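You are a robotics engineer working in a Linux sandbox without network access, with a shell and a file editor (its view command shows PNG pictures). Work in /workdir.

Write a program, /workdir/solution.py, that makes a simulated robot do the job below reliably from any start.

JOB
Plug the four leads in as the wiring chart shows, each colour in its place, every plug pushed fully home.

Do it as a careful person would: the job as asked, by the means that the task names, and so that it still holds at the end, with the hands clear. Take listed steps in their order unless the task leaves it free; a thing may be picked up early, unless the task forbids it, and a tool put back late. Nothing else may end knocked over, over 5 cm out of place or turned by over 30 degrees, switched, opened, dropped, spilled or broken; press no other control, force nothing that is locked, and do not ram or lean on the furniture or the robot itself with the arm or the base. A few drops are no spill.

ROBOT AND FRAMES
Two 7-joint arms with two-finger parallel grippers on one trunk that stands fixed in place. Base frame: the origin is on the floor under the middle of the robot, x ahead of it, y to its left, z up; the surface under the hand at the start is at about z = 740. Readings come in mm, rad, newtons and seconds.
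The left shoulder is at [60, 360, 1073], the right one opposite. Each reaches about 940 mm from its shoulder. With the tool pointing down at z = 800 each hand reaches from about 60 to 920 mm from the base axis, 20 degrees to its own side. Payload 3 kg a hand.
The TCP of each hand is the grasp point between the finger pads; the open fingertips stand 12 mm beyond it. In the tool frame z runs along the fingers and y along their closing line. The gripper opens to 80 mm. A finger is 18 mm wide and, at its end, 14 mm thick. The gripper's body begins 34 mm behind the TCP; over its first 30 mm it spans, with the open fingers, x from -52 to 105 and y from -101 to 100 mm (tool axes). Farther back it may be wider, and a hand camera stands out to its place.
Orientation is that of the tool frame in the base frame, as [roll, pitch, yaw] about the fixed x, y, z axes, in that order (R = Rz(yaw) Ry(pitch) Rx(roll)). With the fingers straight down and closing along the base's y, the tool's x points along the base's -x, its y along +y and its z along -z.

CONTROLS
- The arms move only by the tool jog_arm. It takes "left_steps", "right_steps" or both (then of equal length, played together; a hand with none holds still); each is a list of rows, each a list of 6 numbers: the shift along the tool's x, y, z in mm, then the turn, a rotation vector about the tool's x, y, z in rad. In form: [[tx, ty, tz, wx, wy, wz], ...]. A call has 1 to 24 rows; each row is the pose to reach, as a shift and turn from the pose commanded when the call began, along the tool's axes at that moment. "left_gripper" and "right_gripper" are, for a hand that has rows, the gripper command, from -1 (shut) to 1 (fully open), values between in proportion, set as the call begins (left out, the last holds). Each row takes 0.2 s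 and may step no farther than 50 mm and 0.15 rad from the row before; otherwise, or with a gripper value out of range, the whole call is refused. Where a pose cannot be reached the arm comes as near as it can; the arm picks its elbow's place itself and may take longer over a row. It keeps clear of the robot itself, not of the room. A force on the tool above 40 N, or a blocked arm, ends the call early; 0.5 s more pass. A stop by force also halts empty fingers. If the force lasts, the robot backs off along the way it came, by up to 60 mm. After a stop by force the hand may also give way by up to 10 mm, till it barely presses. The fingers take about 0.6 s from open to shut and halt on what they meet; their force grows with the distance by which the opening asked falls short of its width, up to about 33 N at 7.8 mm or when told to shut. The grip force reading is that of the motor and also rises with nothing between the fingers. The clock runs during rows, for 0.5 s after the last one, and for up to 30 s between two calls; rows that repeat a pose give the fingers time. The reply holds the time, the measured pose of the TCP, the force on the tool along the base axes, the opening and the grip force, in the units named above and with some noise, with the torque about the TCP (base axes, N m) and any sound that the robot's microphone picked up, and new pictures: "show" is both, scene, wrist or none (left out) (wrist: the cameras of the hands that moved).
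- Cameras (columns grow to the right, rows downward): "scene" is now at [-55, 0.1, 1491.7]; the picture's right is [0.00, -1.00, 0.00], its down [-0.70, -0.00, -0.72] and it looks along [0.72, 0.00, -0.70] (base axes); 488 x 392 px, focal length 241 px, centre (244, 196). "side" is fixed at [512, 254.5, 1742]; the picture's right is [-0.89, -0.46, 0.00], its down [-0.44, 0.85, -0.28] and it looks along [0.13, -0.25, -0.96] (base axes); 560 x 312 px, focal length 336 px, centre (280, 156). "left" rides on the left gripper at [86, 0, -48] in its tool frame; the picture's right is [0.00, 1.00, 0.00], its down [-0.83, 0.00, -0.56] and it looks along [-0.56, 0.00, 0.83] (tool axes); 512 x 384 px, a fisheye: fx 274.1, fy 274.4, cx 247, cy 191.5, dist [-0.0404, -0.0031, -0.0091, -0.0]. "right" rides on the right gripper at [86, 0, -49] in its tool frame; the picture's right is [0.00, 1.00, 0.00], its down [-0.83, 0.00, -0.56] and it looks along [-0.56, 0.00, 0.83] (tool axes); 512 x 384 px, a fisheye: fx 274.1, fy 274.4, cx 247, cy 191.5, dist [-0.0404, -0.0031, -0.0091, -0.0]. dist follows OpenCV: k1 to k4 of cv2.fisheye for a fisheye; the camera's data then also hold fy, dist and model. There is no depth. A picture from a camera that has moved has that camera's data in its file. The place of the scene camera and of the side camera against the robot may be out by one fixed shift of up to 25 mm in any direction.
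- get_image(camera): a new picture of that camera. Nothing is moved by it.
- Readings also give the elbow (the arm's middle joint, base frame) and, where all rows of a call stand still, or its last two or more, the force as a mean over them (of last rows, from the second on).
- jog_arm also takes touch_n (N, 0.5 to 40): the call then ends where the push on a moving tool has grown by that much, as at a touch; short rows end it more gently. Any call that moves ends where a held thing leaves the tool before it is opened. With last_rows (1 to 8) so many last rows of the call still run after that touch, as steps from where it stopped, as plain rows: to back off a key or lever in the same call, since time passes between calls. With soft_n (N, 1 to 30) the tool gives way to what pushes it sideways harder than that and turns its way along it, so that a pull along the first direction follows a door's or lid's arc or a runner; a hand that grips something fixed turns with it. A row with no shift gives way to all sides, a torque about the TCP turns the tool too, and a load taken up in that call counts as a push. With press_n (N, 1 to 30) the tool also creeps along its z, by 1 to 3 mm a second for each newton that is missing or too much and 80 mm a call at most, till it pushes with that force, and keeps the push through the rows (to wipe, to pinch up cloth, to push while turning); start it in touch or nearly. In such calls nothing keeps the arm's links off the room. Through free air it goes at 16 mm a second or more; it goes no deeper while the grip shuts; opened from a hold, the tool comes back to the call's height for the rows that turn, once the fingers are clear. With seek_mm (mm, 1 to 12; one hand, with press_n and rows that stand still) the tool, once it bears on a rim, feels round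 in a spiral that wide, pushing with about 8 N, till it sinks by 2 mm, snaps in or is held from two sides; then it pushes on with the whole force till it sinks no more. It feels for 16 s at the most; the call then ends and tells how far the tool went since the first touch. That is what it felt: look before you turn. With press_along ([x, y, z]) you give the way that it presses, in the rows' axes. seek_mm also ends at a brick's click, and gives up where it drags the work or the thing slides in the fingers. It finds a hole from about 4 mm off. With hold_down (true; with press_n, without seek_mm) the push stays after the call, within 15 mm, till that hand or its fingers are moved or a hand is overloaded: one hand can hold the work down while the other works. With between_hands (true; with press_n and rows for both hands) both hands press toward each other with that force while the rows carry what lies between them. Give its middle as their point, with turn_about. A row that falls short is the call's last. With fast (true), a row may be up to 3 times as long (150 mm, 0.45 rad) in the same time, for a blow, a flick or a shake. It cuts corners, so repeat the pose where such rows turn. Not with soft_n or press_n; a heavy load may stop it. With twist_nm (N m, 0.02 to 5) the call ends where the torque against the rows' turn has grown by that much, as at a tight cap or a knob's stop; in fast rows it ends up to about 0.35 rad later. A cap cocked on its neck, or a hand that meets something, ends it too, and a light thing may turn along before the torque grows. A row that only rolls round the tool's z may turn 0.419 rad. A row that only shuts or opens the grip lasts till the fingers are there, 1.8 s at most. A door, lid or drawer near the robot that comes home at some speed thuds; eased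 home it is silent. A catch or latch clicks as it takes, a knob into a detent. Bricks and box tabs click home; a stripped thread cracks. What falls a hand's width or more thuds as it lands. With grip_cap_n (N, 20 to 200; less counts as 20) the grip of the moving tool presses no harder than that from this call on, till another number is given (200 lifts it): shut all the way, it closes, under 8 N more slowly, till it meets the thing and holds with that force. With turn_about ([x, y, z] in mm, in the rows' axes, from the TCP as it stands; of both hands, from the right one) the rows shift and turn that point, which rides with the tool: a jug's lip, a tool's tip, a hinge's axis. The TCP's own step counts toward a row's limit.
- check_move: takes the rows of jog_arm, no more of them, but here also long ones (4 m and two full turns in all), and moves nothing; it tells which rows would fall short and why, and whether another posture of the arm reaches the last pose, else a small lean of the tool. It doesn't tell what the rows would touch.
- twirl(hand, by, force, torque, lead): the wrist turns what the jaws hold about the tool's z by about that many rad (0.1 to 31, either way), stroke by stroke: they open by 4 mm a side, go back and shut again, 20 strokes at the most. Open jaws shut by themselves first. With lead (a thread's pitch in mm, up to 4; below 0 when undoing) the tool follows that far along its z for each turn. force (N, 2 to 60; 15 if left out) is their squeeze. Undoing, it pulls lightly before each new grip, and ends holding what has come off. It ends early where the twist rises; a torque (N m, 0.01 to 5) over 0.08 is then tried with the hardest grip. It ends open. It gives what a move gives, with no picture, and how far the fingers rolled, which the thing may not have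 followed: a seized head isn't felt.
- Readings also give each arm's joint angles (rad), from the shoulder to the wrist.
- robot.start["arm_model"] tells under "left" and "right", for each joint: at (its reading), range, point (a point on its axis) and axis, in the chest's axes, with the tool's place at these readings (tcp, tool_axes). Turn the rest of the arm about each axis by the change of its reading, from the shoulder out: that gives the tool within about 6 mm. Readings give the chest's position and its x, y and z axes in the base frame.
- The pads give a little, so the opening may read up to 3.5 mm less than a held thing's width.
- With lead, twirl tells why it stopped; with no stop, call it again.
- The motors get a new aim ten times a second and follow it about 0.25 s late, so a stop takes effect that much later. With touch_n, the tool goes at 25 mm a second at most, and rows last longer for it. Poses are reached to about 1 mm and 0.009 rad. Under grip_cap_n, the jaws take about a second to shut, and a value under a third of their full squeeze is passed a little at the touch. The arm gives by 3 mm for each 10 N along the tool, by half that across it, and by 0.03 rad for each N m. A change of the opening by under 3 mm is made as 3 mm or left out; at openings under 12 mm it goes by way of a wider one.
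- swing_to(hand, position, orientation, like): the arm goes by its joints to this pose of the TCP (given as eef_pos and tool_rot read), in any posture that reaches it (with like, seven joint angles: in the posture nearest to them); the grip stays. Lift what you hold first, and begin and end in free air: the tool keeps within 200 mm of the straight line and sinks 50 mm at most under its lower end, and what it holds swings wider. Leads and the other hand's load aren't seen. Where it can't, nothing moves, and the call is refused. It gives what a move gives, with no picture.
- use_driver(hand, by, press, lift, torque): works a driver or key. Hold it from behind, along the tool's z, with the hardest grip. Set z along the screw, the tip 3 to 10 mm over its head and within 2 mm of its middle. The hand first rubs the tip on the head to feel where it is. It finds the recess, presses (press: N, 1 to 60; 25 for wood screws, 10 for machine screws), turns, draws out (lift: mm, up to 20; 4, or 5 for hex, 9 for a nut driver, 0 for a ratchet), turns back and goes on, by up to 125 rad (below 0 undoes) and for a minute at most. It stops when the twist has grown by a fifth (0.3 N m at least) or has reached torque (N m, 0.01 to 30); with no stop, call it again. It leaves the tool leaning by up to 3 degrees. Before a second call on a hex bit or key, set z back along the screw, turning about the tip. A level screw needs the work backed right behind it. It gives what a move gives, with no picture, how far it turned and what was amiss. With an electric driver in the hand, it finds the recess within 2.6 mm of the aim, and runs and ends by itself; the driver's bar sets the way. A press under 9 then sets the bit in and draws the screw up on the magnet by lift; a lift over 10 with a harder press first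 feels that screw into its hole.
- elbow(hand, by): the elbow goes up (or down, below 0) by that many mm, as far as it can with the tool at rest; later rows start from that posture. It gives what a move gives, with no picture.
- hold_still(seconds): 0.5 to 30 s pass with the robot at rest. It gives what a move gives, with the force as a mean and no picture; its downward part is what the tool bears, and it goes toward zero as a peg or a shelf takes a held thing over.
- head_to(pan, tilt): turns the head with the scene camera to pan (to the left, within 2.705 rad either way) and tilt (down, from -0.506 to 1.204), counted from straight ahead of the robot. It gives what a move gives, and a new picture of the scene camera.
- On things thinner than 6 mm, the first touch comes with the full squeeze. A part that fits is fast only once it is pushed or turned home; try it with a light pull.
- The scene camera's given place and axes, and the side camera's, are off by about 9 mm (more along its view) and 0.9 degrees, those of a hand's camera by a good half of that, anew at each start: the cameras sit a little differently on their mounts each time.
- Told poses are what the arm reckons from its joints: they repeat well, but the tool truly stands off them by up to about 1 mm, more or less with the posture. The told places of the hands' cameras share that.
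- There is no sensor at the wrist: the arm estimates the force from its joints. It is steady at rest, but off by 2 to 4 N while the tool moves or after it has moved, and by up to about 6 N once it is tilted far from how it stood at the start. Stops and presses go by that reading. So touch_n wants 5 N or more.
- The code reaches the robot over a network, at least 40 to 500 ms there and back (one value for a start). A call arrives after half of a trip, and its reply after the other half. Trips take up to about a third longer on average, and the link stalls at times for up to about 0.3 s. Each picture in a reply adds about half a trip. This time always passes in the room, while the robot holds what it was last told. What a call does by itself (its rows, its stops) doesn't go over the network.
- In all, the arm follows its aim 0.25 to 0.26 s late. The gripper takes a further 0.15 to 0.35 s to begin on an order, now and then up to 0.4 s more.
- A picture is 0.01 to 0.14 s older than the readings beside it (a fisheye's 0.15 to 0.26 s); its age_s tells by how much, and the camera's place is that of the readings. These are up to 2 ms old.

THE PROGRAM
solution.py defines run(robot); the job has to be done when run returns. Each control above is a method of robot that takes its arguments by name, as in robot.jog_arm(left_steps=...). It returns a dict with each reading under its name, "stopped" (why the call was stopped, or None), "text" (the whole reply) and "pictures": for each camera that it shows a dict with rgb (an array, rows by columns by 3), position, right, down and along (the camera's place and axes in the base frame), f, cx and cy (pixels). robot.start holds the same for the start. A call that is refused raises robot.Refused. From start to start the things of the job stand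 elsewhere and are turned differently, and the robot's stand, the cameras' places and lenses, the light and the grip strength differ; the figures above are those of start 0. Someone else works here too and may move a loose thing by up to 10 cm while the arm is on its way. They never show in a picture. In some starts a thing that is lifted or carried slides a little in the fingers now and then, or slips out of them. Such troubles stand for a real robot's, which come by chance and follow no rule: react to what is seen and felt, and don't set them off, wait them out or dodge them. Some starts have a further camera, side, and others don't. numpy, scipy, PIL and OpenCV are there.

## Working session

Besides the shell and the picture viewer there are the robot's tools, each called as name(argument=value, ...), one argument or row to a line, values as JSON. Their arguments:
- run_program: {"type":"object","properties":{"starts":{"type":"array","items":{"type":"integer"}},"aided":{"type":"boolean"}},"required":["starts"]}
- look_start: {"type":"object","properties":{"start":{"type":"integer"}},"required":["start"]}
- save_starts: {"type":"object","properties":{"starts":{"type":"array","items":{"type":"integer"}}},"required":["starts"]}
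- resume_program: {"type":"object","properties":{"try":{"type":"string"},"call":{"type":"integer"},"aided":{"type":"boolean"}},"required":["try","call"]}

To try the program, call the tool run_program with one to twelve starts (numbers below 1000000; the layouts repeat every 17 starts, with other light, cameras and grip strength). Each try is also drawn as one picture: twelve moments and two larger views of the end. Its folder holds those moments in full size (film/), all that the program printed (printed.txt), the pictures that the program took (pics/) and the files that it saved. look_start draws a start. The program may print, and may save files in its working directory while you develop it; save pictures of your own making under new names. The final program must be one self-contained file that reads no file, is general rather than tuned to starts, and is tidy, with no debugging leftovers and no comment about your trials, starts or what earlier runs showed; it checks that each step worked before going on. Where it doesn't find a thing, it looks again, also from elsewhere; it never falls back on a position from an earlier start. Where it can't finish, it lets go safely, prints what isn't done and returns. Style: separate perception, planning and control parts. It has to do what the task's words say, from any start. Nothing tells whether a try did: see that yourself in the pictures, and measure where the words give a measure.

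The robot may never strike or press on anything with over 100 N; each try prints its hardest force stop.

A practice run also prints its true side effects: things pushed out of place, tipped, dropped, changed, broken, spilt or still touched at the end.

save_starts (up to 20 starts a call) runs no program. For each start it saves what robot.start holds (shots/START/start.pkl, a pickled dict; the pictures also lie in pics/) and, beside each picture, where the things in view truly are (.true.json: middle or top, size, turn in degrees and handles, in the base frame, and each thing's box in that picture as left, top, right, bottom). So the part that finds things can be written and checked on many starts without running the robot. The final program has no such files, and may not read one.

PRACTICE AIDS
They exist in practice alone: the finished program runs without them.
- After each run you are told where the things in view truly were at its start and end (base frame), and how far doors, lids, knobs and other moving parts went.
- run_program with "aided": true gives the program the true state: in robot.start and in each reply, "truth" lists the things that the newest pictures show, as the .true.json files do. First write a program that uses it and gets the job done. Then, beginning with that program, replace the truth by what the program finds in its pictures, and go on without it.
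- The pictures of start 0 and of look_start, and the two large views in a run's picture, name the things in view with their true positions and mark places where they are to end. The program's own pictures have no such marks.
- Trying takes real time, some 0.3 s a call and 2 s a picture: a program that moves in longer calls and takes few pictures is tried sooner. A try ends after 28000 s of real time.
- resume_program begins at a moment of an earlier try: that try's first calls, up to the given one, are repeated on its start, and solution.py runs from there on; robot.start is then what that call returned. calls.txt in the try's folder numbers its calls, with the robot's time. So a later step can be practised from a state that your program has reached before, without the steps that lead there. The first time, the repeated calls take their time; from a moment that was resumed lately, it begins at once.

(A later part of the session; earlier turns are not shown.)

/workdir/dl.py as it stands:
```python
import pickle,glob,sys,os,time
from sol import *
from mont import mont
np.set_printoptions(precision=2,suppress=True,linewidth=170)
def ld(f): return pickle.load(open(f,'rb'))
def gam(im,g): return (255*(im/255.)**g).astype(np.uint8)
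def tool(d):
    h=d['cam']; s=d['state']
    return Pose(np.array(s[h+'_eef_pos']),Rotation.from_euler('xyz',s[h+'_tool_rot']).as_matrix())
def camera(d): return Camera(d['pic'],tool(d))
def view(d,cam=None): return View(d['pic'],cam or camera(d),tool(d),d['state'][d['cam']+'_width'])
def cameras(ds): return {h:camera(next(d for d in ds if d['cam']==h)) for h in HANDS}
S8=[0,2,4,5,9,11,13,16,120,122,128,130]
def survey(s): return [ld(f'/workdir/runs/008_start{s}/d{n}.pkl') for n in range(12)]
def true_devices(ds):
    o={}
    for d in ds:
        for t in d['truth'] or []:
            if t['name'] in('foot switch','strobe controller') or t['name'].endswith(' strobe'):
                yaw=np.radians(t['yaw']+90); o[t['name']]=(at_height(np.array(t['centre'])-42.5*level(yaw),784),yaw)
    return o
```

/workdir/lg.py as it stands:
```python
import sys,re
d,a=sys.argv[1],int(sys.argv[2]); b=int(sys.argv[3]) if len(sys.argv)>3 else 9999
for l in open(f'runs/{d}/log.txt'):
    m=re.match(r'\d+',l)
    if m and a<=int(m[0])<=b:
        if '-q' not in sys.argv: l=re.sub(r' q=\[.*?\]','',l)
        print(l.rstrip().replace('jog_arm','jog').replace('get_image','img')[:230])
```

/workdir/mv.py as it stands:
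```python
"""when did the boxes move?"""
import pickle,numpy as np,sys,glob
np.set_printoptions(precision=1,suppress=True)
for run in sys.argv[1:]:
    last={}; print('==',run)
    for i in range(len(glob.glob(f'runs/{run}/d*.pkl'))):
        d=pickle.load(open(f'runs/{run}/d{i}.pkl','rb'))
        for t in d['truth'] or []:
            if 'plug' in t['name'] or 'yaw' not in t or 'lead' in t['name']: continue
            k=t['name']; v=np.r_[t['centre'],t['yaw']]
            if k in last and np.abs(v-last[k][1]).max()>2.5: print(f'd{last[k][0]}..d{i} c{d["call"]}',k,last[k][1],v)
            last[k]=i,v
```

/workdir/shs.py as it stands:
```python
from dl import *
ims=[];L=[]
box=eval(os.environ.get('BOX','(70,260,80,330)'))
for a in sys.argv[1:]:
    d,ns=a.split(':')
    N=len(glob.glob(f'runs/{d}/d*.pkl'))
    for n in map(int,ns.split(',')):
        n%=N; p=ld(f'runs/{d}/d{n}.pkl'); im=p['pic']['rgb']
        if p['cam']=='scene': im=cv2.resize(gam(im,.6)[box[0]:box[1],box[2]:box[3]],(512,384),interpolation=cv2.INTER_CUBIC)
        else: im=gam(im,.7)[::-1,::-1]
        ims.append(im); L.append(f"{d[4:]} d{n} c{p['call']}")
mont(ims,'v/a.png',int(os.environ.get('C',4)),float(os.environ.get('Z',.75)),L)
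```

run_program(
  starts=[205,208,211,213,217,219,209,212],
  aided=true,
)

```text
start 205: the program ran to its end; ended at 826 s after 508 calls; force stops 0; side effects: none; picture: runs/027_start205/film.png
truly, at the start (base frame, mm): yellow lead middle [458.0, 153.0, 743.0]; yellow plug middle [561.0, 199.0, 747.0], turned -98.0 degrees; yellow plug middle [545.0, 80.0, 747.0], turned -98.0 degrees; red lead middle [406.0, -360.0, 743.0]; red plug middle [474.0, -270.0, 747.0], turned -69.0 degrees; red plug middle [517.0, -382.0, 747.0], turned -69.0 degrees; blue lead middle [513.0, 348.0, 743.0]; blue plug middle [620.0, 385.0, 747.0], turned -103.0 degrees; blue plug middle [592.0, 268.0, 747.0], turned -103.0 degrees; green lead middle [496.0, -118.0, 743.0]; green plug middle [604.0, -85.0, 747.0], turned -105.0 degrees; green plug middle [572.0, -201.0, 747.0], turned -105.0 degrees; second strobe middle [760.0, -168.0, 799.0], turned -90.0 degrees; third strobe middle [753.0, -352.0, 799.0], turned -76.0 degrees; strobe controller middle [751.0, 213.0, 762.0], turned -91.0 degrees; foot switch middle [760.0, 366.0, 768.0], turned -68.0 degrees
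truly, at the end (base frame, mm): yellow lead middle [685.0, 293.0, 865.0]; yellow plug middle [709.0, 253.0, 792.0], turned 134.0 degrees; yellow plug middle [720.0, 350.0, 792.0], turned 52.0 degrees; red lead middle [706.0, 147.0, 830.0]; red plug middle [708.0, 173.0, 792.0], turned 113.0 degrees; red plug middle [700.0, 58.0, 792.0], turned 34.0 degrees; blue lead middle [720.0, -84.0, 888.0]; blue plug middle [717.0, -129.0, 792.0], turned 118.0 degrees; blue plug middle [716.0, -20.0, 792.0], turned 65.0 degrees; green lead middle [735.0, -271.0, 830.0]; green plug middle [701.0, -324.0, 792.0], turned 152.0 degrees; green plug middle [717.0, -209.0, 792.0], turned 59.0 degrees
Setback: the GREEN plug has slipped from the fingers
Setback: the BLUE plug has slipped from the fingers
All leads are plugged in as the chart shows.
DONE 8 t 826.1 calls 507 pics 94

start 208: the program ran to its end; ended at 888 s after 475 calls; force stops 1, the hardest at 40 N; side effects: none; picture: runs/027_start208/film.png
truly, at the start (base frame, mm): yellow lead middle [451.0, 165.0, 743.0]; yellow plug middle [563.0, 157.0, 747.0], turned -126.0 degrees; yellow plug middle [493.0, 60.0, 747.0], turned -126.0 degrees; red lead middle [440.0, -388.0, 743.0]; red plug middle [505.0, -296.0, 747.0], turned -68.0 degrees; red plug middle [551.0, -407.0, 747.0], turned -68.0 degrees; blue lead middle [476.0, 362.0, 743.0]; blue plug middle [589.0, 358.0, 747.0], turned -124.0 degrees; blue plug middle [522.0, 258.0, 747.0], turned -124.0 degrees; green lead middle [411.0, -131.0, 743.0]; green plug middle [504.0, -65.0, 747.0], turned -87.0 degrees; green plug middle [511.0, -185.0, 747.0], turned -87.0 degrees; foot switch middle [732.0, 358.0, 768.0], turned -92.0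 degrees; strobe controller middle [765.0, 222.0, 762.0], turned -86.0 degrees; second strobe middle [745.0, -171.0, 799.0], turned -86.0 degrees; first strobe middle [745.0, 16.0, 799.0], turned -96.0 degrees
truly, at the end (base frame, mm): yellow lead middle [710.0, 317.0, 889.0]; yellow plug middle [719.0, 259.0, 792.0], turned 133.0 degrees; yellow plug middle [690.0, 359.0, 792.0], turned 33.0 degrees; red lead middle [729.0, 129.0, 885.0]; red plug middle [707.0, 60.0, 792.0], turned 96.0 degrees; red plug middle [724.0, 179.0, 792.0], turned 41.0 degrees; blue lead middle [717.0, -84.0, 887.0]; blue plug middle [700.0, -134.0, 792.0], turned 142.0 degrees; blue plug middle [698.0, -19.0, 792.0], turned 58.0 degrees; green lead middle [727.0, -269.0, 889.0]; green plug middle [735.0, -309.0, 792.0], turned 160.0 degrees; green plug middle [706.0, -214.0, 792.0], turned 86.0 degrees
Setback: the GREEN plug has slipped from the fingers
Setback: the BLUE plug has slipped from the fingers
All leads are plugged in as the chart shows.
DONE 8 t 888.0 calls 474 pics 88

start 211: the program ran to its end; ended at 911 s after 496 calls; force stops 0; side effects: none; picture: runs/027_start211/film.png
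truly, at the start (base frame, mm): yellow lead middle [491.0, 87.0, 743.0]; yellow plug middle [602.0, 107.0, 747.0], turned -112.0 degrees; yellow plug middle [558.0, -5.0, 747.0], turned -111.0 degrees; red lead middle [403.0, -285.0, 743.0]; red plug middle [515.0, -265.0, 747.0], turned -112.0 degrees; red plug middle [470.0, -377.0, 747.0], turned -112.0 degrees; blue lead middle [545.0, 422.0, 743.0]; blue plug middle [655.0, 449.0, 747.0], turned -109.0 degrees; blue plug middle [617.0, 335.0, 747.0], turned -108.0 degrees; green lead middle [514.0, -176.0, 743.0]; green plug middle [610.0, -116.0, 747.0], turned -90.0 degrees; green plug middle [610.0, -236.0, 747.0], turned -90.0 degrees; second strobe middle [765.0, -169.0, 799.0], turned -93.0 degrees; third strobe middle [794.0, -340.0, 799.0], turned -88.0 degrees; strobe controller middle [746.0, 205.0, 762.0], turned -99.0 degrees; first strobe middle [748.0, 22.0, 799.0], turned -86.0 degrees
truly, at the end (base frame, mm): yellow lead middle [728.0, 290.0, 888.0]; yellow plug middle [711.0, 251.0, 792.0], turned 137.0 degrees; yellow plug middle [747.0, 351.0, 792.0], turned 56.0 degrees; red lead middle [692.0, 144.0, 825.0]; red plug middle [698.0, 172.0, 792.0], turned 130.0 degrees; red plug middle [703.0, 59.0, 792.0], turned 42.0 degrees; blue lead middle [723.0, -83.0, 888.0]; blue plug middle [724.0, -127.0, 792.0], turned 143.0 degrees; blue plug middle [709.0, -21.0, 792.0], turned 58.0 degrees; green lead middle [746.0, -286.0, 834.0]; green plug middle [751.0, -301.0, 792.0], turned -86.0 degrees; green plug middle [721.0, -207.0, 792.0], turned -55.0 degrees
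Setback: the GREEN plug has slipped from the fingers
Setback: the BLUE plug has slipped from the fingers
All leads are plugged in as the chart shows.
DONE 8 t 910.0 calls 495 pics 94

start 213: the program ran to its end; ended at 863 s after 573 calls; force stops 0; side effects: none; picture: runs/027_start213/film.png
truly, at the start (base frame, mm): yellow lead middle [513.0, 220.0, 743.0]; yellow plug middle [621.0, 254.0, 747.0], turned -105.0 degrees; yellow plug middle [591.0, 137.0, 747.0], turned -105.0 degrees; red lead middle [501.0, -242.0, 743.0]; red plug middle [574.0, -156.0, 747.0], turned -73.0 degrees; red plug middle [610.0, -270.0, 747.0], turned -73.0 degrees; blue lead middle [549.0, 495.0, 743.0]; blue plug middle [662.0, 502.0, 747.0], turned -119.0 degrees; blue plug middle [605.0, 397.0, 747.0], turned -119.0 degrees; green lead middle [440.0, 2.0, 743.0]; green plug middle [537.0, 61.0, 747.0], turned -91.0 degrees; green plug middle [535.0, -59.0, 747.0], turned -91.0 degrees; strobe controller middle [756.0, 319.0, 762.0], turned -86.0 degrees; third strobe middle [767.0, -241.0, 799.0], turned -99.0 degrees; second strobe middle [780.0, -54.0, 799.0], turned -88.0 degrees; foot switch middle [796.0, 462.0, 768.0], turned -93.0 degrees
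truly, at the end (base frame, mm): yellow lead middle [753.0, 385.0, 878.0]; yellow plug middle [711.0, 356.0, 792.0], turned 102.0 degrees; yellow plug middle [753.0, 465.0, 792.0], turned 52.0 degrees; red lead middle [736.0, 210.0, 878.0]; red plug middle [704.0, 165.0, 792.0], turned 119.0 degrees; red plug middle [717.0, 276.0, 792.0], turned 116.0 degrees; blue lead middle [706.0, 61.0, 826.0]; blue plug middle [701.0, 85.0, 792.0], turned 128.0 degrees; blue plug middle [737.0, -16.0, 792.0], turned 56.0 degrees; green lead middle [735.0, -113.0, 819.0]; green plug middle [732.0, -195.0, 792.0], turned -175.0 degrees; green plug middle [739.0, -96.0, 792.0], turned -84.0 degrees
Setback: the GREEN plug does not sit well in the fingers
Setback: the YELLOW plug has slipped from the fingers
Setback: the RED plug has been moved
Setback: the RED plug has been moved
All leads are plugged in as the chart shows.
DONE 8 t 863.4 calls 572 pics 111

start 217: the program ran to its end; ended at 1129 s after 512 calls; force stops 2, the hardest at 40 N; side effects: none; picture: runs/027_start217/film.png
truly, at the start (base frame, mm): yellow lead middle [482.0, 270.0, 743.0]; yellow plug middle [595.0, 265.0, 747.0], turned -125.0 degrees; yellow plug middle [526.0, 166.0, 747.0], turned -125.0 degrees; red lead middle [468.0, -173.0, 743.0]; red plug middle [572.0, -129.0, 747.0], turned -99.0 degrees; red plug middle [553.0, -248.0, 747.0], turned -99.0 degrees; blue lead middle [469.0, 419.0, 743.0]; blue plug middle [576.0, 455.0, 747.0], turned -103.0 degrees; blue plug middle [548.0, 339.0, 747.0], turned -103.0 degrees; green lead middle [447.0, -25.0, 743.0]; green plug middle [501.0, 75.0, 747.0], turned -60.0 degrees; green plug middle [560.0, -30.0,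 747.0], turned -60.0 degrees; strobe controller middle [743.0, 318.0, 762.0], turned -91.0 degrees; foot switch middle [770.0, 452.0, 768.0], turned -88.0 degrees
truly, at the end (base frame, mm): yellow lead middle [717.0, 395.0, 889.0]; yellow plug middle [700.0, 359.0, 792.0], turned 123.0 degrees; yellow plug middle [728.0, 451.0, 792.0], turned 60.0 degrees; red lead middle [707.0, 248.0, 832.0]; red plug middle [699.0, 280.0, 792.0], turned 121.0 degrees; red plug middle [725.0, 171.0, 792.0], turned 5.0 degrees; blue lead middle [712.0, 24.0, 887.0]; blue plug middle [700.0, -24.0, 792.0], turned 126.0 degrees; blue plug middle [707.0, 93.0, 792.0], turned 69.0 degrees; green lead middle [693.0, -131.0, 835.0]; green plug middle [699.0, -104.0, 792.0], turned 133.0 degrees; green plug middle [741.0, -203.0, 792.0], turned 127.0 degrees
Setback: the RED plug has slipped from the fingers
Setback: the GREEN plug has slipped from the fingers
Setback: the GREEN plug lies otherwise than was thought
All leads are plugged in as the chart shows.
DONE 8 t 1128.4 calls 511 pics 91

start 219: the program ran to its end; ended at 1055 s after 586 calls; force stops 5, the hardest at 48 N; side effects: none; picture: runs/027_start219/film.png
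truly, at the start (base frame, mm): yellow lead middle [527.0, 1.0, 743.0]; yellow plug middle [626.0, 54.0, 747.0], turned -94.0 degrees; yellow plug middle [618.0, -66.0, 747.0], turned -94.0 degrees; red lead middle [448.0, -356.0, 743.0]; red plug middle [520.0, -270.0, 747.0], turned -72.0 degrees; red plug middle [557.0, -384.0, 747.0], turned -72.0 degrees; blue lead middle [532.0, 255.0, 743.0]; blue plug middle [602.0, 344.0, 747.0], turned -71.0 degrees; blue plug middle [642.0, 231.0, 747.0], turned -70.0 degrees; green lead middle [551.0, -160.0, 743.0]; green plug middle [655.0, -115.0, 747.0], turned -99.0 degrees; green plug middle [637.0, -234.0, 747.0], turned -99.0 degrees; second strobe middle [798.0, -219.0, 799.0], turned -92.0 degrees; third strobe middle [816.0, -421.0, 799.0], turned -105.0 degrees; strobe controller middle [812.0, 173.0, 762.0], turned -89.0 degrees; foot switch middle [814.0, 318.0, 768.0], turned -82.0 degrees
truly, at the end (base frame, mm): yellow lead middle [526.0, 2.0, 743.0]; yellow plug middle [626.0, 54.0, 747.0], turned -94.0 degrees; yellow plug middle [615.0, -50.0, 747.0], turned -83.0 degrees; red lead middle [756.0, 104.0, 829.0]; red plug middle [768.0, 130.0, 792.0], turned 94.0 degrees; red plug middle [759.0, 16.0, 792.0], turned 53.0 degrees; blue lead middle [550.0, 255.0, 743.0]; blue plug middle [634.0, 295.0, 747.0], turned -105.0 degrees; blue plug middle [624.0, 249.0, 747.0], turned -26.0 degrees; green lead middle [647.0, -200.0, 827.0]; green plug middle [659.0, -239.0, 752.0], turned -124.0 degrees; green plug middle [572.0, -118.0, 792.0], turned 57.0 degrees; strobe controller middle [810.0, 170.0, 762.0], turned -89.0 degrees; foot switch middle [814.0, 318.0, 768.0], turned -82.0 degrees; first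 strobe middle [797.0, -29.0, 799.0], turned -96.0 degrees; second strobe middle [626.0, -140.0, 799.0], turned -156.0 degrees
Setback: the GREEN plug has slipped from the fingers
Setback: the BLUE plug has been moved
Setback: STROBE 2 is not where it was
Setback: the RED plug has slipped from the fingers
Setback: the left hand fell short of its goal
Setback: STROBE 2 is not where it was
Setback: stopped in row 1 (right hand): the force on the tool passed its limit at 43 N (the readings are from after the stop); the commanded pose is now the measured one
Setback: STROBE 2 is not where it was
Setback: stopped in row 1 (left hand): the force on the tool passed its limit at 40 N (the readings are from after the stop); the commanded pose is now the measured one
Setback: stopped in row 1 (right hand): the force on the tool passed its limit at 48 N (the readings are from after the stop); the commanded pose is now the measured one
Setback: stopped in row 1 (left hand): the force on the tool passed its limit at 46 N (the readings are from after the stop); the commanded pose is now the measured one
STOP STROBE 2 is not where it was
DONE 2 t 1054.4 calls 585 pics 111

start 209: the program ran to its end; ended at 794 s after 496 calls; force stops 1, the hardest at 40 N; side effects: none; picture: runs/027_start209/film.png
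truly, at the start (base frame, mm): yellow lead middle [445.0, 171.0, 743.0]; yellow plug middle [530.0, 245.0, 747.0], turned -81.0 degrees; yellow plug middle [549.0, 126.0, 747.0], turned -81.0 degrees; red lead middle [526.0, -300.0, 743.0]; red plug middle [623.0, -242.0, 747.0], turned -91.0 degrees; red plug middle [620.0, -362.0, 747.0], turned -91.0 degrees; blue lead middle [479.0, 380.0, 743.0]; blue plug middle [575.0, 439.0, 747.0], turned -91.0 degrees; blue plug middle [574.0, 319.0, 747.0], turned -91.0 degrees; green lead middle [508.0, -14.0, 743.0]; green plug middle [621.0, -28.0, 747.0], turned -129.0 degrees; green plug middle [545.0, -121.0, 747.0], turned -129.0 degrees; second strobe middle [778.0, -96.0, 799.0], turned -91.0 degrees; third strobe middle [752.0, -283.0, 799.0], turned -91.0 degrees; first strobe middle [751.0, 73.0, 799.0], turned -89.0 degrees; strobe controller middle [744.0, 272.0, 762.0], turned -85.0 degrees
truly, at the end (base frame, mm): yellow lead middle [735.0, 354.0, 884.0]; yellow plug middle [699.0, 308.0, 792.0], turned 91.0 degrees; yellow plug middle [737.0, 422.0, 792.0], turned 61.0 degrees; red lead middle [698.0, 198.0, 827.0]; red plug middle [705.0, 229.0, 792.0], turned 130.0 degrees; red plug middle [708.0, 112.0, 792.0], turned 41.0 degrees; blue lead middle [705.0, -27.0, 843.0]; blue plug middle [737.0, -55.0, 792.0], turned 177.0 degrees; blue plug middle [708.0, 32.0, 792.0], turned 59.0 degrees; green lead middle [760.0, -198.0, 854.0]; green plug middle [711.0, -242.0, 792.0], turned 153.0 degrees; green plug middle [735.0, -135.0, 792.0], turned 54.0 degrees
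Setback: the GREEN plug has slipped from the fingers
Setback: the BLUE plug has slipped from the fingers
All leads are plugged in as the chart shows.
DONE 8 t 793.5 calls 495 pics 96

start 212: the program ran to its end; ended at 867 s after 559 calls; force stops 0; side effects: none; picture: runs/027_start212/film.png
truly, at the start (base frame, mm): yellow lead middle [490.0, 117.0, 743.0]; yellow plug middle [603.0, 124.0, 747.0], turned -118.0 degrees; yellow plug middle [546.0, 19.0, 747.0], turned -118.0 degrees; red lead middle [435.0, -366.0, 743.0]; red plug middle [520.0, -292.0, 747.0], turned -81.0 degrees; red plug middle [538.0, -411.0, 747.0], turned -81.0 degrees; blue lead middle [512.0, 252.0, 743.0]; blue plug middle [593.0, 331.0, 747.0], turned -78.0 degrees; blue plug middle [618.0, 214.0, 747.0], turned -78.0 degrees; green lead middle [482.0, -82.0, 743.0]; green plug middle [593.0, -60.0, 747.0], turned -111.0 degrees; green plug middle [550.0, -173.0, 747.0], turned -111.0 degrees; second strobe middle [735.0, -154.0, 799.0], turned -86.0 degrees; third strobe middle [789.0, -342.0, 799.0], turned -95.0 degrees; foot switch middle [761.0, 363.0, 768.0], turned -92.0 degrees; strobe controller middle [768.0, 219.0, 762.0], turned -95.0 degrees
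truly, at the end (base frame, mm): yellow lead middle [720.0, 303.0, 888.0]; yellow plug middle [729.0, 263.0, 792.0], turned 135.0 degrees; yellow plug middle [719.0, 364.0, 792.0], turned 57.0 degrees; red lead middle [739.0, 116.0, 887.0]; red plug middle [742.0, 68.0, 792.0], turned 130.0 degrees; red plug middle [722.0, 183.0, 792.0], turned 76.0 degrees; blue lead middle [698.0, -41.0, 836.0]; blue plug middle [740.0, -12.0, 792.0], turned 94.0 degrees; blue plug middle [696.0, -131.0, 792.0], turned 112.0 degrees; green lead middle [751.0, -284.0, 833.0]; green plug middle [707.0, -211.0, 792.0], turned 131.0 degrees; green plug middle [751.0, -299.0, 792.0], turned 62.0 degrees
Setback: the GREEN plug has been moved
Setback: the GREEN plug has slipped from the fingers
Setback: the BLUE plug has been moved
Setback: the BLUE plug has slipped from the fingers
All leads are plugged in as the chart shows.
DONE 8 t 866.9 calls 558 pics 109
```

```bash
cd /workdir && head -24 runs/027_start219/diag.txt | cut -c1-170; python3 mv.py 027_start219
```

```text
faults ['A:nearest', 'B:sight', 'B:nearest', ['BLUE', 50, -70, -0.4]]
[c40 d12] wiring ok True True
[c40 d12] GREEN lean 0.79 skew 0.00 ('STROBE 2', 'LINK') right cost 2.6 yaw 0.60 daring 0.0 t 76.2
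   aim [c48 d14] err along 1.8 across -0.1 up 0.0 yaw 0 tilt 90
   sight [c85 d18] theta 47.6 true tilt 2 centre err [ 1.1 -0.6  1.1] socket err [1.  2.2] w 13.0
[c85 d18] DROP A:nearest
[c91 d18] Setback: the GREEN plug has slipped from the fingers
[c91 d18] BLUE lean 0.79 skew 0.25 ('STROBE 2', 'IN') right cost 2.4 yaw 0.60 daring 0.0 t 139.8
[c103 d23] Setback: the BLUE plug has been moved
[c106 d24] GREEN lean -0.30 skew 0.00 ('move', False, array([ 633., -133.])) right cost 0.9 yaw -3.14 daring 0.0 t 166.0
   aim [c114 d26] err along -0.3 across 0.2 up 0.0 yaw 1 tilt 90
[c136 d27] GREEN lean 0.79 skew 0.00 ('STROBE 2', 'LINK') right cost 1.7 yaw 0.45 daring 0.0 t 213.3
   aim [c144 d29] err along 2.0 across -0.2 up 0.0 yaw 1 tilt 90
   sight [c166 d34] theta 45.0 true tilt 6 centre err [ 3.2 -0.4  1.3] socket err [ 96.5 -75.4] w 13.0
[c176 d34] Setback: STROBE 2 is not where it was
[c215 d46] RED lean 0.52 skew 0.00 ('CONTROL', 'OUT') right cost 5.8 yaw 0.15 daring 0.0 t 344.8
   aim [c223 d48] err along 1.5 across -0.6 up 0.0 yaw -0 tilt 90
   sight [c245 d52] theta 67.2 true tilt 20 centre err [ 0.5 -0.6  2. ] socket err [1.7 0.1] w 13.0
   enter calls 3 True depth 10.7
   push [c250 d52] from 10.7 to 28.9 calls 2 True [-1.7 -1.6 -0.6]
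   end [c253 d53] [769.0, 130.0, 792.0] 1
[c258 d54] RED lean 0.52 skew -0.25 ('STROBE 1', 'IN') left cost 1.9 yaw -0.15 daring 0.0 t 448.5
   aim [c269 d56] err along 1.2 across 0.5 up 2.0 yaw -8 tilt 80 rel [-115.   44.] dir -148
[c276 d56] DROP B:sight
== 027_start219
d26..d27 c136 second strobe [ 798. -219.  799.  -92.] [ 744. -201.  799. -126.]
d30..d31 c160 second strobe [ 744. -201.  799. -126.] [ 645. -153.  799. -154.]
d34..d35 c180 second strobe [ 645. -153.  799. -154.] [ 626. -140.  799. -156.]
d52..d53 c253 strobe controller [812. 173. 762. -89.] [810. 170. 762. -89.]
d83..d84 c439 second strobe [ 626. -140.  799. -156.] [ 635. -159.  816. -156.]
d84..d85 c441 second strobe [ 635. -159.  816. -156.] [ 626. -140.  799. -156.]
```

```bash
cd /workdir && python3 lg.py 027_start219 112 168 | cut -c1-130; python3 shs.py 027_start219:18,24,25,26,27,29,31,34
```

```text
112 jog r t=180.0 p=[643.5, -278.6, 852.7] F=[-0.5, -0.8, -0.1] w=79.6
113 jog r t=181.6 p=[644.0, -277.8, 853.0] F=[-0.1, -0.6, 0.4] w=29.8  {'right_gripper': -0.25}
114 jog r t=183.0 p=[647.4, -279.3, 793.7] F=[-0.6, 0.1, 0.5] w=29.8
115 jog r t=183.8 p=[647.3, -279.5, 773.3] F=[-0.3, -0.6, -0.5] w=29.8
116 jog r t=186.8 p=[647.0, -279.7, 755.4] F=[-0.3, -1.0, 0.6] w=29.8  {'touch_n': 6.0} ["stopped in row 11 (right hand): the forc
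117 jog r t=188.0 p=[647.0, -279.7, 755.4] F=[-0.2, -1.2, 0.2] w=12.8  {'right_gripper': -1.0}
118 jog r t=189.0 p=[651.1, -279.6, 784.3] F=[-0.4, -1.9, -1.5] w=12.8
119 swing_to r t=190.3 p=[671.5, -283.6, 944.9] F=[-0.2, -0.3, -1.7] w=12.8 dq=0.02
120 swing_to r t=191.7 p=[692.4, -287.6, 1104.6] F=[-0.7, 0.0, -1.9] w=12.8 dq=0.03
121 swing_to r t=194.3 p=[618.8, -219.1, 1101.8] F=[-0.4, 0.0, -0.6] w=12.8 dq=0.01
122 swing_to r t=196.8 p=[536.8, -151.7, 1102.1] F=[3.5, -1.2, -4.8] w=13.4 dq=0.03
123 swing_to r t=198.1 p=[513.1, -134.2, 1103.7] F=[3.5, -7.2, -4.6] w=13.4 dq=0.03
124 hold_still 200.2
125 swing_to r t=201.2 p=[511.5, -132.4, 1045.5] F=[-0.2, -0.9, 1.1] w=13.4 dq=0.04
126 swing_to r t=202.6 p=[563.6, -132.4, 933.5] F=[-0.7, -0.6, 0.8] w=13.4 dq=0.01
127 swing_to r t=203.8 p=[616.1, -132.4, 821.2] F=[-1.6, 1.0, 2.0] w=13.2 dq=0.05
128 swing_to r t=204.8 p=[632.9, -132.4, 785.9] F=[-3.3, 0.5, 4.4] w=13.2 dq=0.06
129 jog r t=205.7 p=[633.8, -132.0, 778.2] F=[-0.6, 1.3, 10.1] w=13.2
130 jog r t=206.5 p=[635.4, -131.8, 776.6] F=[2.3, 1.5, 14.0] w=13.2
131 jog r t=207.8 p=[637.2, -131.6, 776.2] F=[-0.4, 0.2, 4.8] w=13.2  {'touch_n': 6.0} ["stopped in row 3 (right hand): the force 
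132 jog r t=209.0 p=[636.7, -132.1, 775.4] F=[-2.3, 0.2, 1.9] w=30.2  {'right_gripper': -0.25}
133 jog r t=210.0 p=[631.9, -133.4, 803.2] F=[-0.2, -0.7, 1.1] w=30.2
134 swing_to r t=211.7 p=[602.0, -132.8, 954.5] F=[-1.2, -0.2, 1.6] w=30.2 dq=0.01
135 jog r t=213.3 p=[602.2, -133.1, 954.4] F=[-0.9, -0.1, 1.3] w=80.0  {'right_gripper': 1.0}
136 img right d27
137 swing_to r t=216.6 p=[592.7, -269.0, 912.6] F=[-0.4, -1.2, 0.1] w=80.0 dq=0.05
138 swing_to r t=218.9 p=[583.2, -183.3, 847.5] F=[0.7, -0.3, -1.3] w=80.0 dq=0.06
139 img right d28
140 jog r t=220.8 p=[544.2, -131.3, 882.1] F=[0.9, -1.1, -2.4] w=80.0
141 img right d29
142 jog r t=223.5 p=[582.2, -182.8, 848.1] F=[-1.0, -1.1, -2.1] w=80.0
143 jog r t=225.0 p=[582.2, -182.9, 848.1] F=[-1.2, -1.1, -2.1] w=30.2  {'right_gripper': -0.25}
144 jog r t=226.2 p=[597.6, -180.9, 794.9] F=[0.0, -0.7, -2.1] w=30.2
145 jog r t=227.2 p=[598.2, -180.9, 775.3] F=[-2.4, -0.7, -1.4] w=30.2
146 jog r t=230.2 p=[598.2, -181.2, 756.0] F=[0.2, -0.6, -0.9] w=30.2  {'touch_n': 6.0} ["stopped in row 11 (right hand): the forc
147 jog r t=231.5 p=[598.2, -181.2, 756.0] F=[-0.1, -0.6, -1.7] w=13.2  {'right_gripper': -1.0}
148 img right d30
149 jog r t=233.3 p=[600.3, -182.5, 854.6] F=[0.2, -0.3, -2.7] w=13.2
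150 swing_to r t=234.8 p=[582.5, -183.1, 980.2] F=[-1.6, -0.8, -1.5] w=13.2 dq=0.04
151 swing_to r t=236.4 p=[565.4, -184.7, 1103.5] F=[3.3, -0.9, -9.3] w=13.2 dq=0.03
152 swing_to r t=239.0 p=[522.1, -137.2, 1089.7] F=[2.6, -2.9, -9.5] w=13.2 dq=0.02
153 swing_to r t=241.5 p=[474.1, -94.6, 1078.5] F=[4.4, -2.1, -8.1] w=13.2 dq=0.03
154 swing_to r t=243.1 p=[451.9, -79.2, 1073.4] F=[3.9, -1.7, -8.0] w=13.2 dq=0.05
155 hold_still 245.3
156 swing_to r t=246.6 p=[450.0, -77.6, 1000.5] F=[0.5, -0.3, -0.1] w=13.2 dq=0.04
157 swing_to r t=247.9 p=[509.2, -110.4, 959.6] F=[-0.1, 0.3, -1.1] w=13.2 dq=0.04
158 swing_to r t=249.2 p=[568.8, -142.3, 919.4] F=[-0.4, -0.6, -0.2] w=13.2 dq=0.01
159 jog r t=250.0 p=[568.8, -142.2, 919.8] F=[0.3, -0.6, -0.5] w=13.2
160 img right d31
161 jog r t=251.7 p=[548.7, -107.5, 934.2] F=[-0.2, -0.9, -1.0] w=13.2
162 img right d32
163 jog r t=253.8 p=[548.4, -177.9, 934.3] F=[-1.2, -0.2, -0.5] w=13.0
164 img right d33
165 jog r t=255.5 p=[528.0, -142.5, 969.2] F=[0.8, -0.4, -2.3] w=13.0
166 img right d34
167 swing_to r t=257.2 p=[479.8, -93.6, 980.4] F=[0.2, -1.1, -0.3] w=13.0 dq=0.02
168 swing_to r t=258.4 p=[450.5, -78.0, 1000.6] F=[-1.0, -1.4, -1.8] w=13.0 dq=0.06
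```

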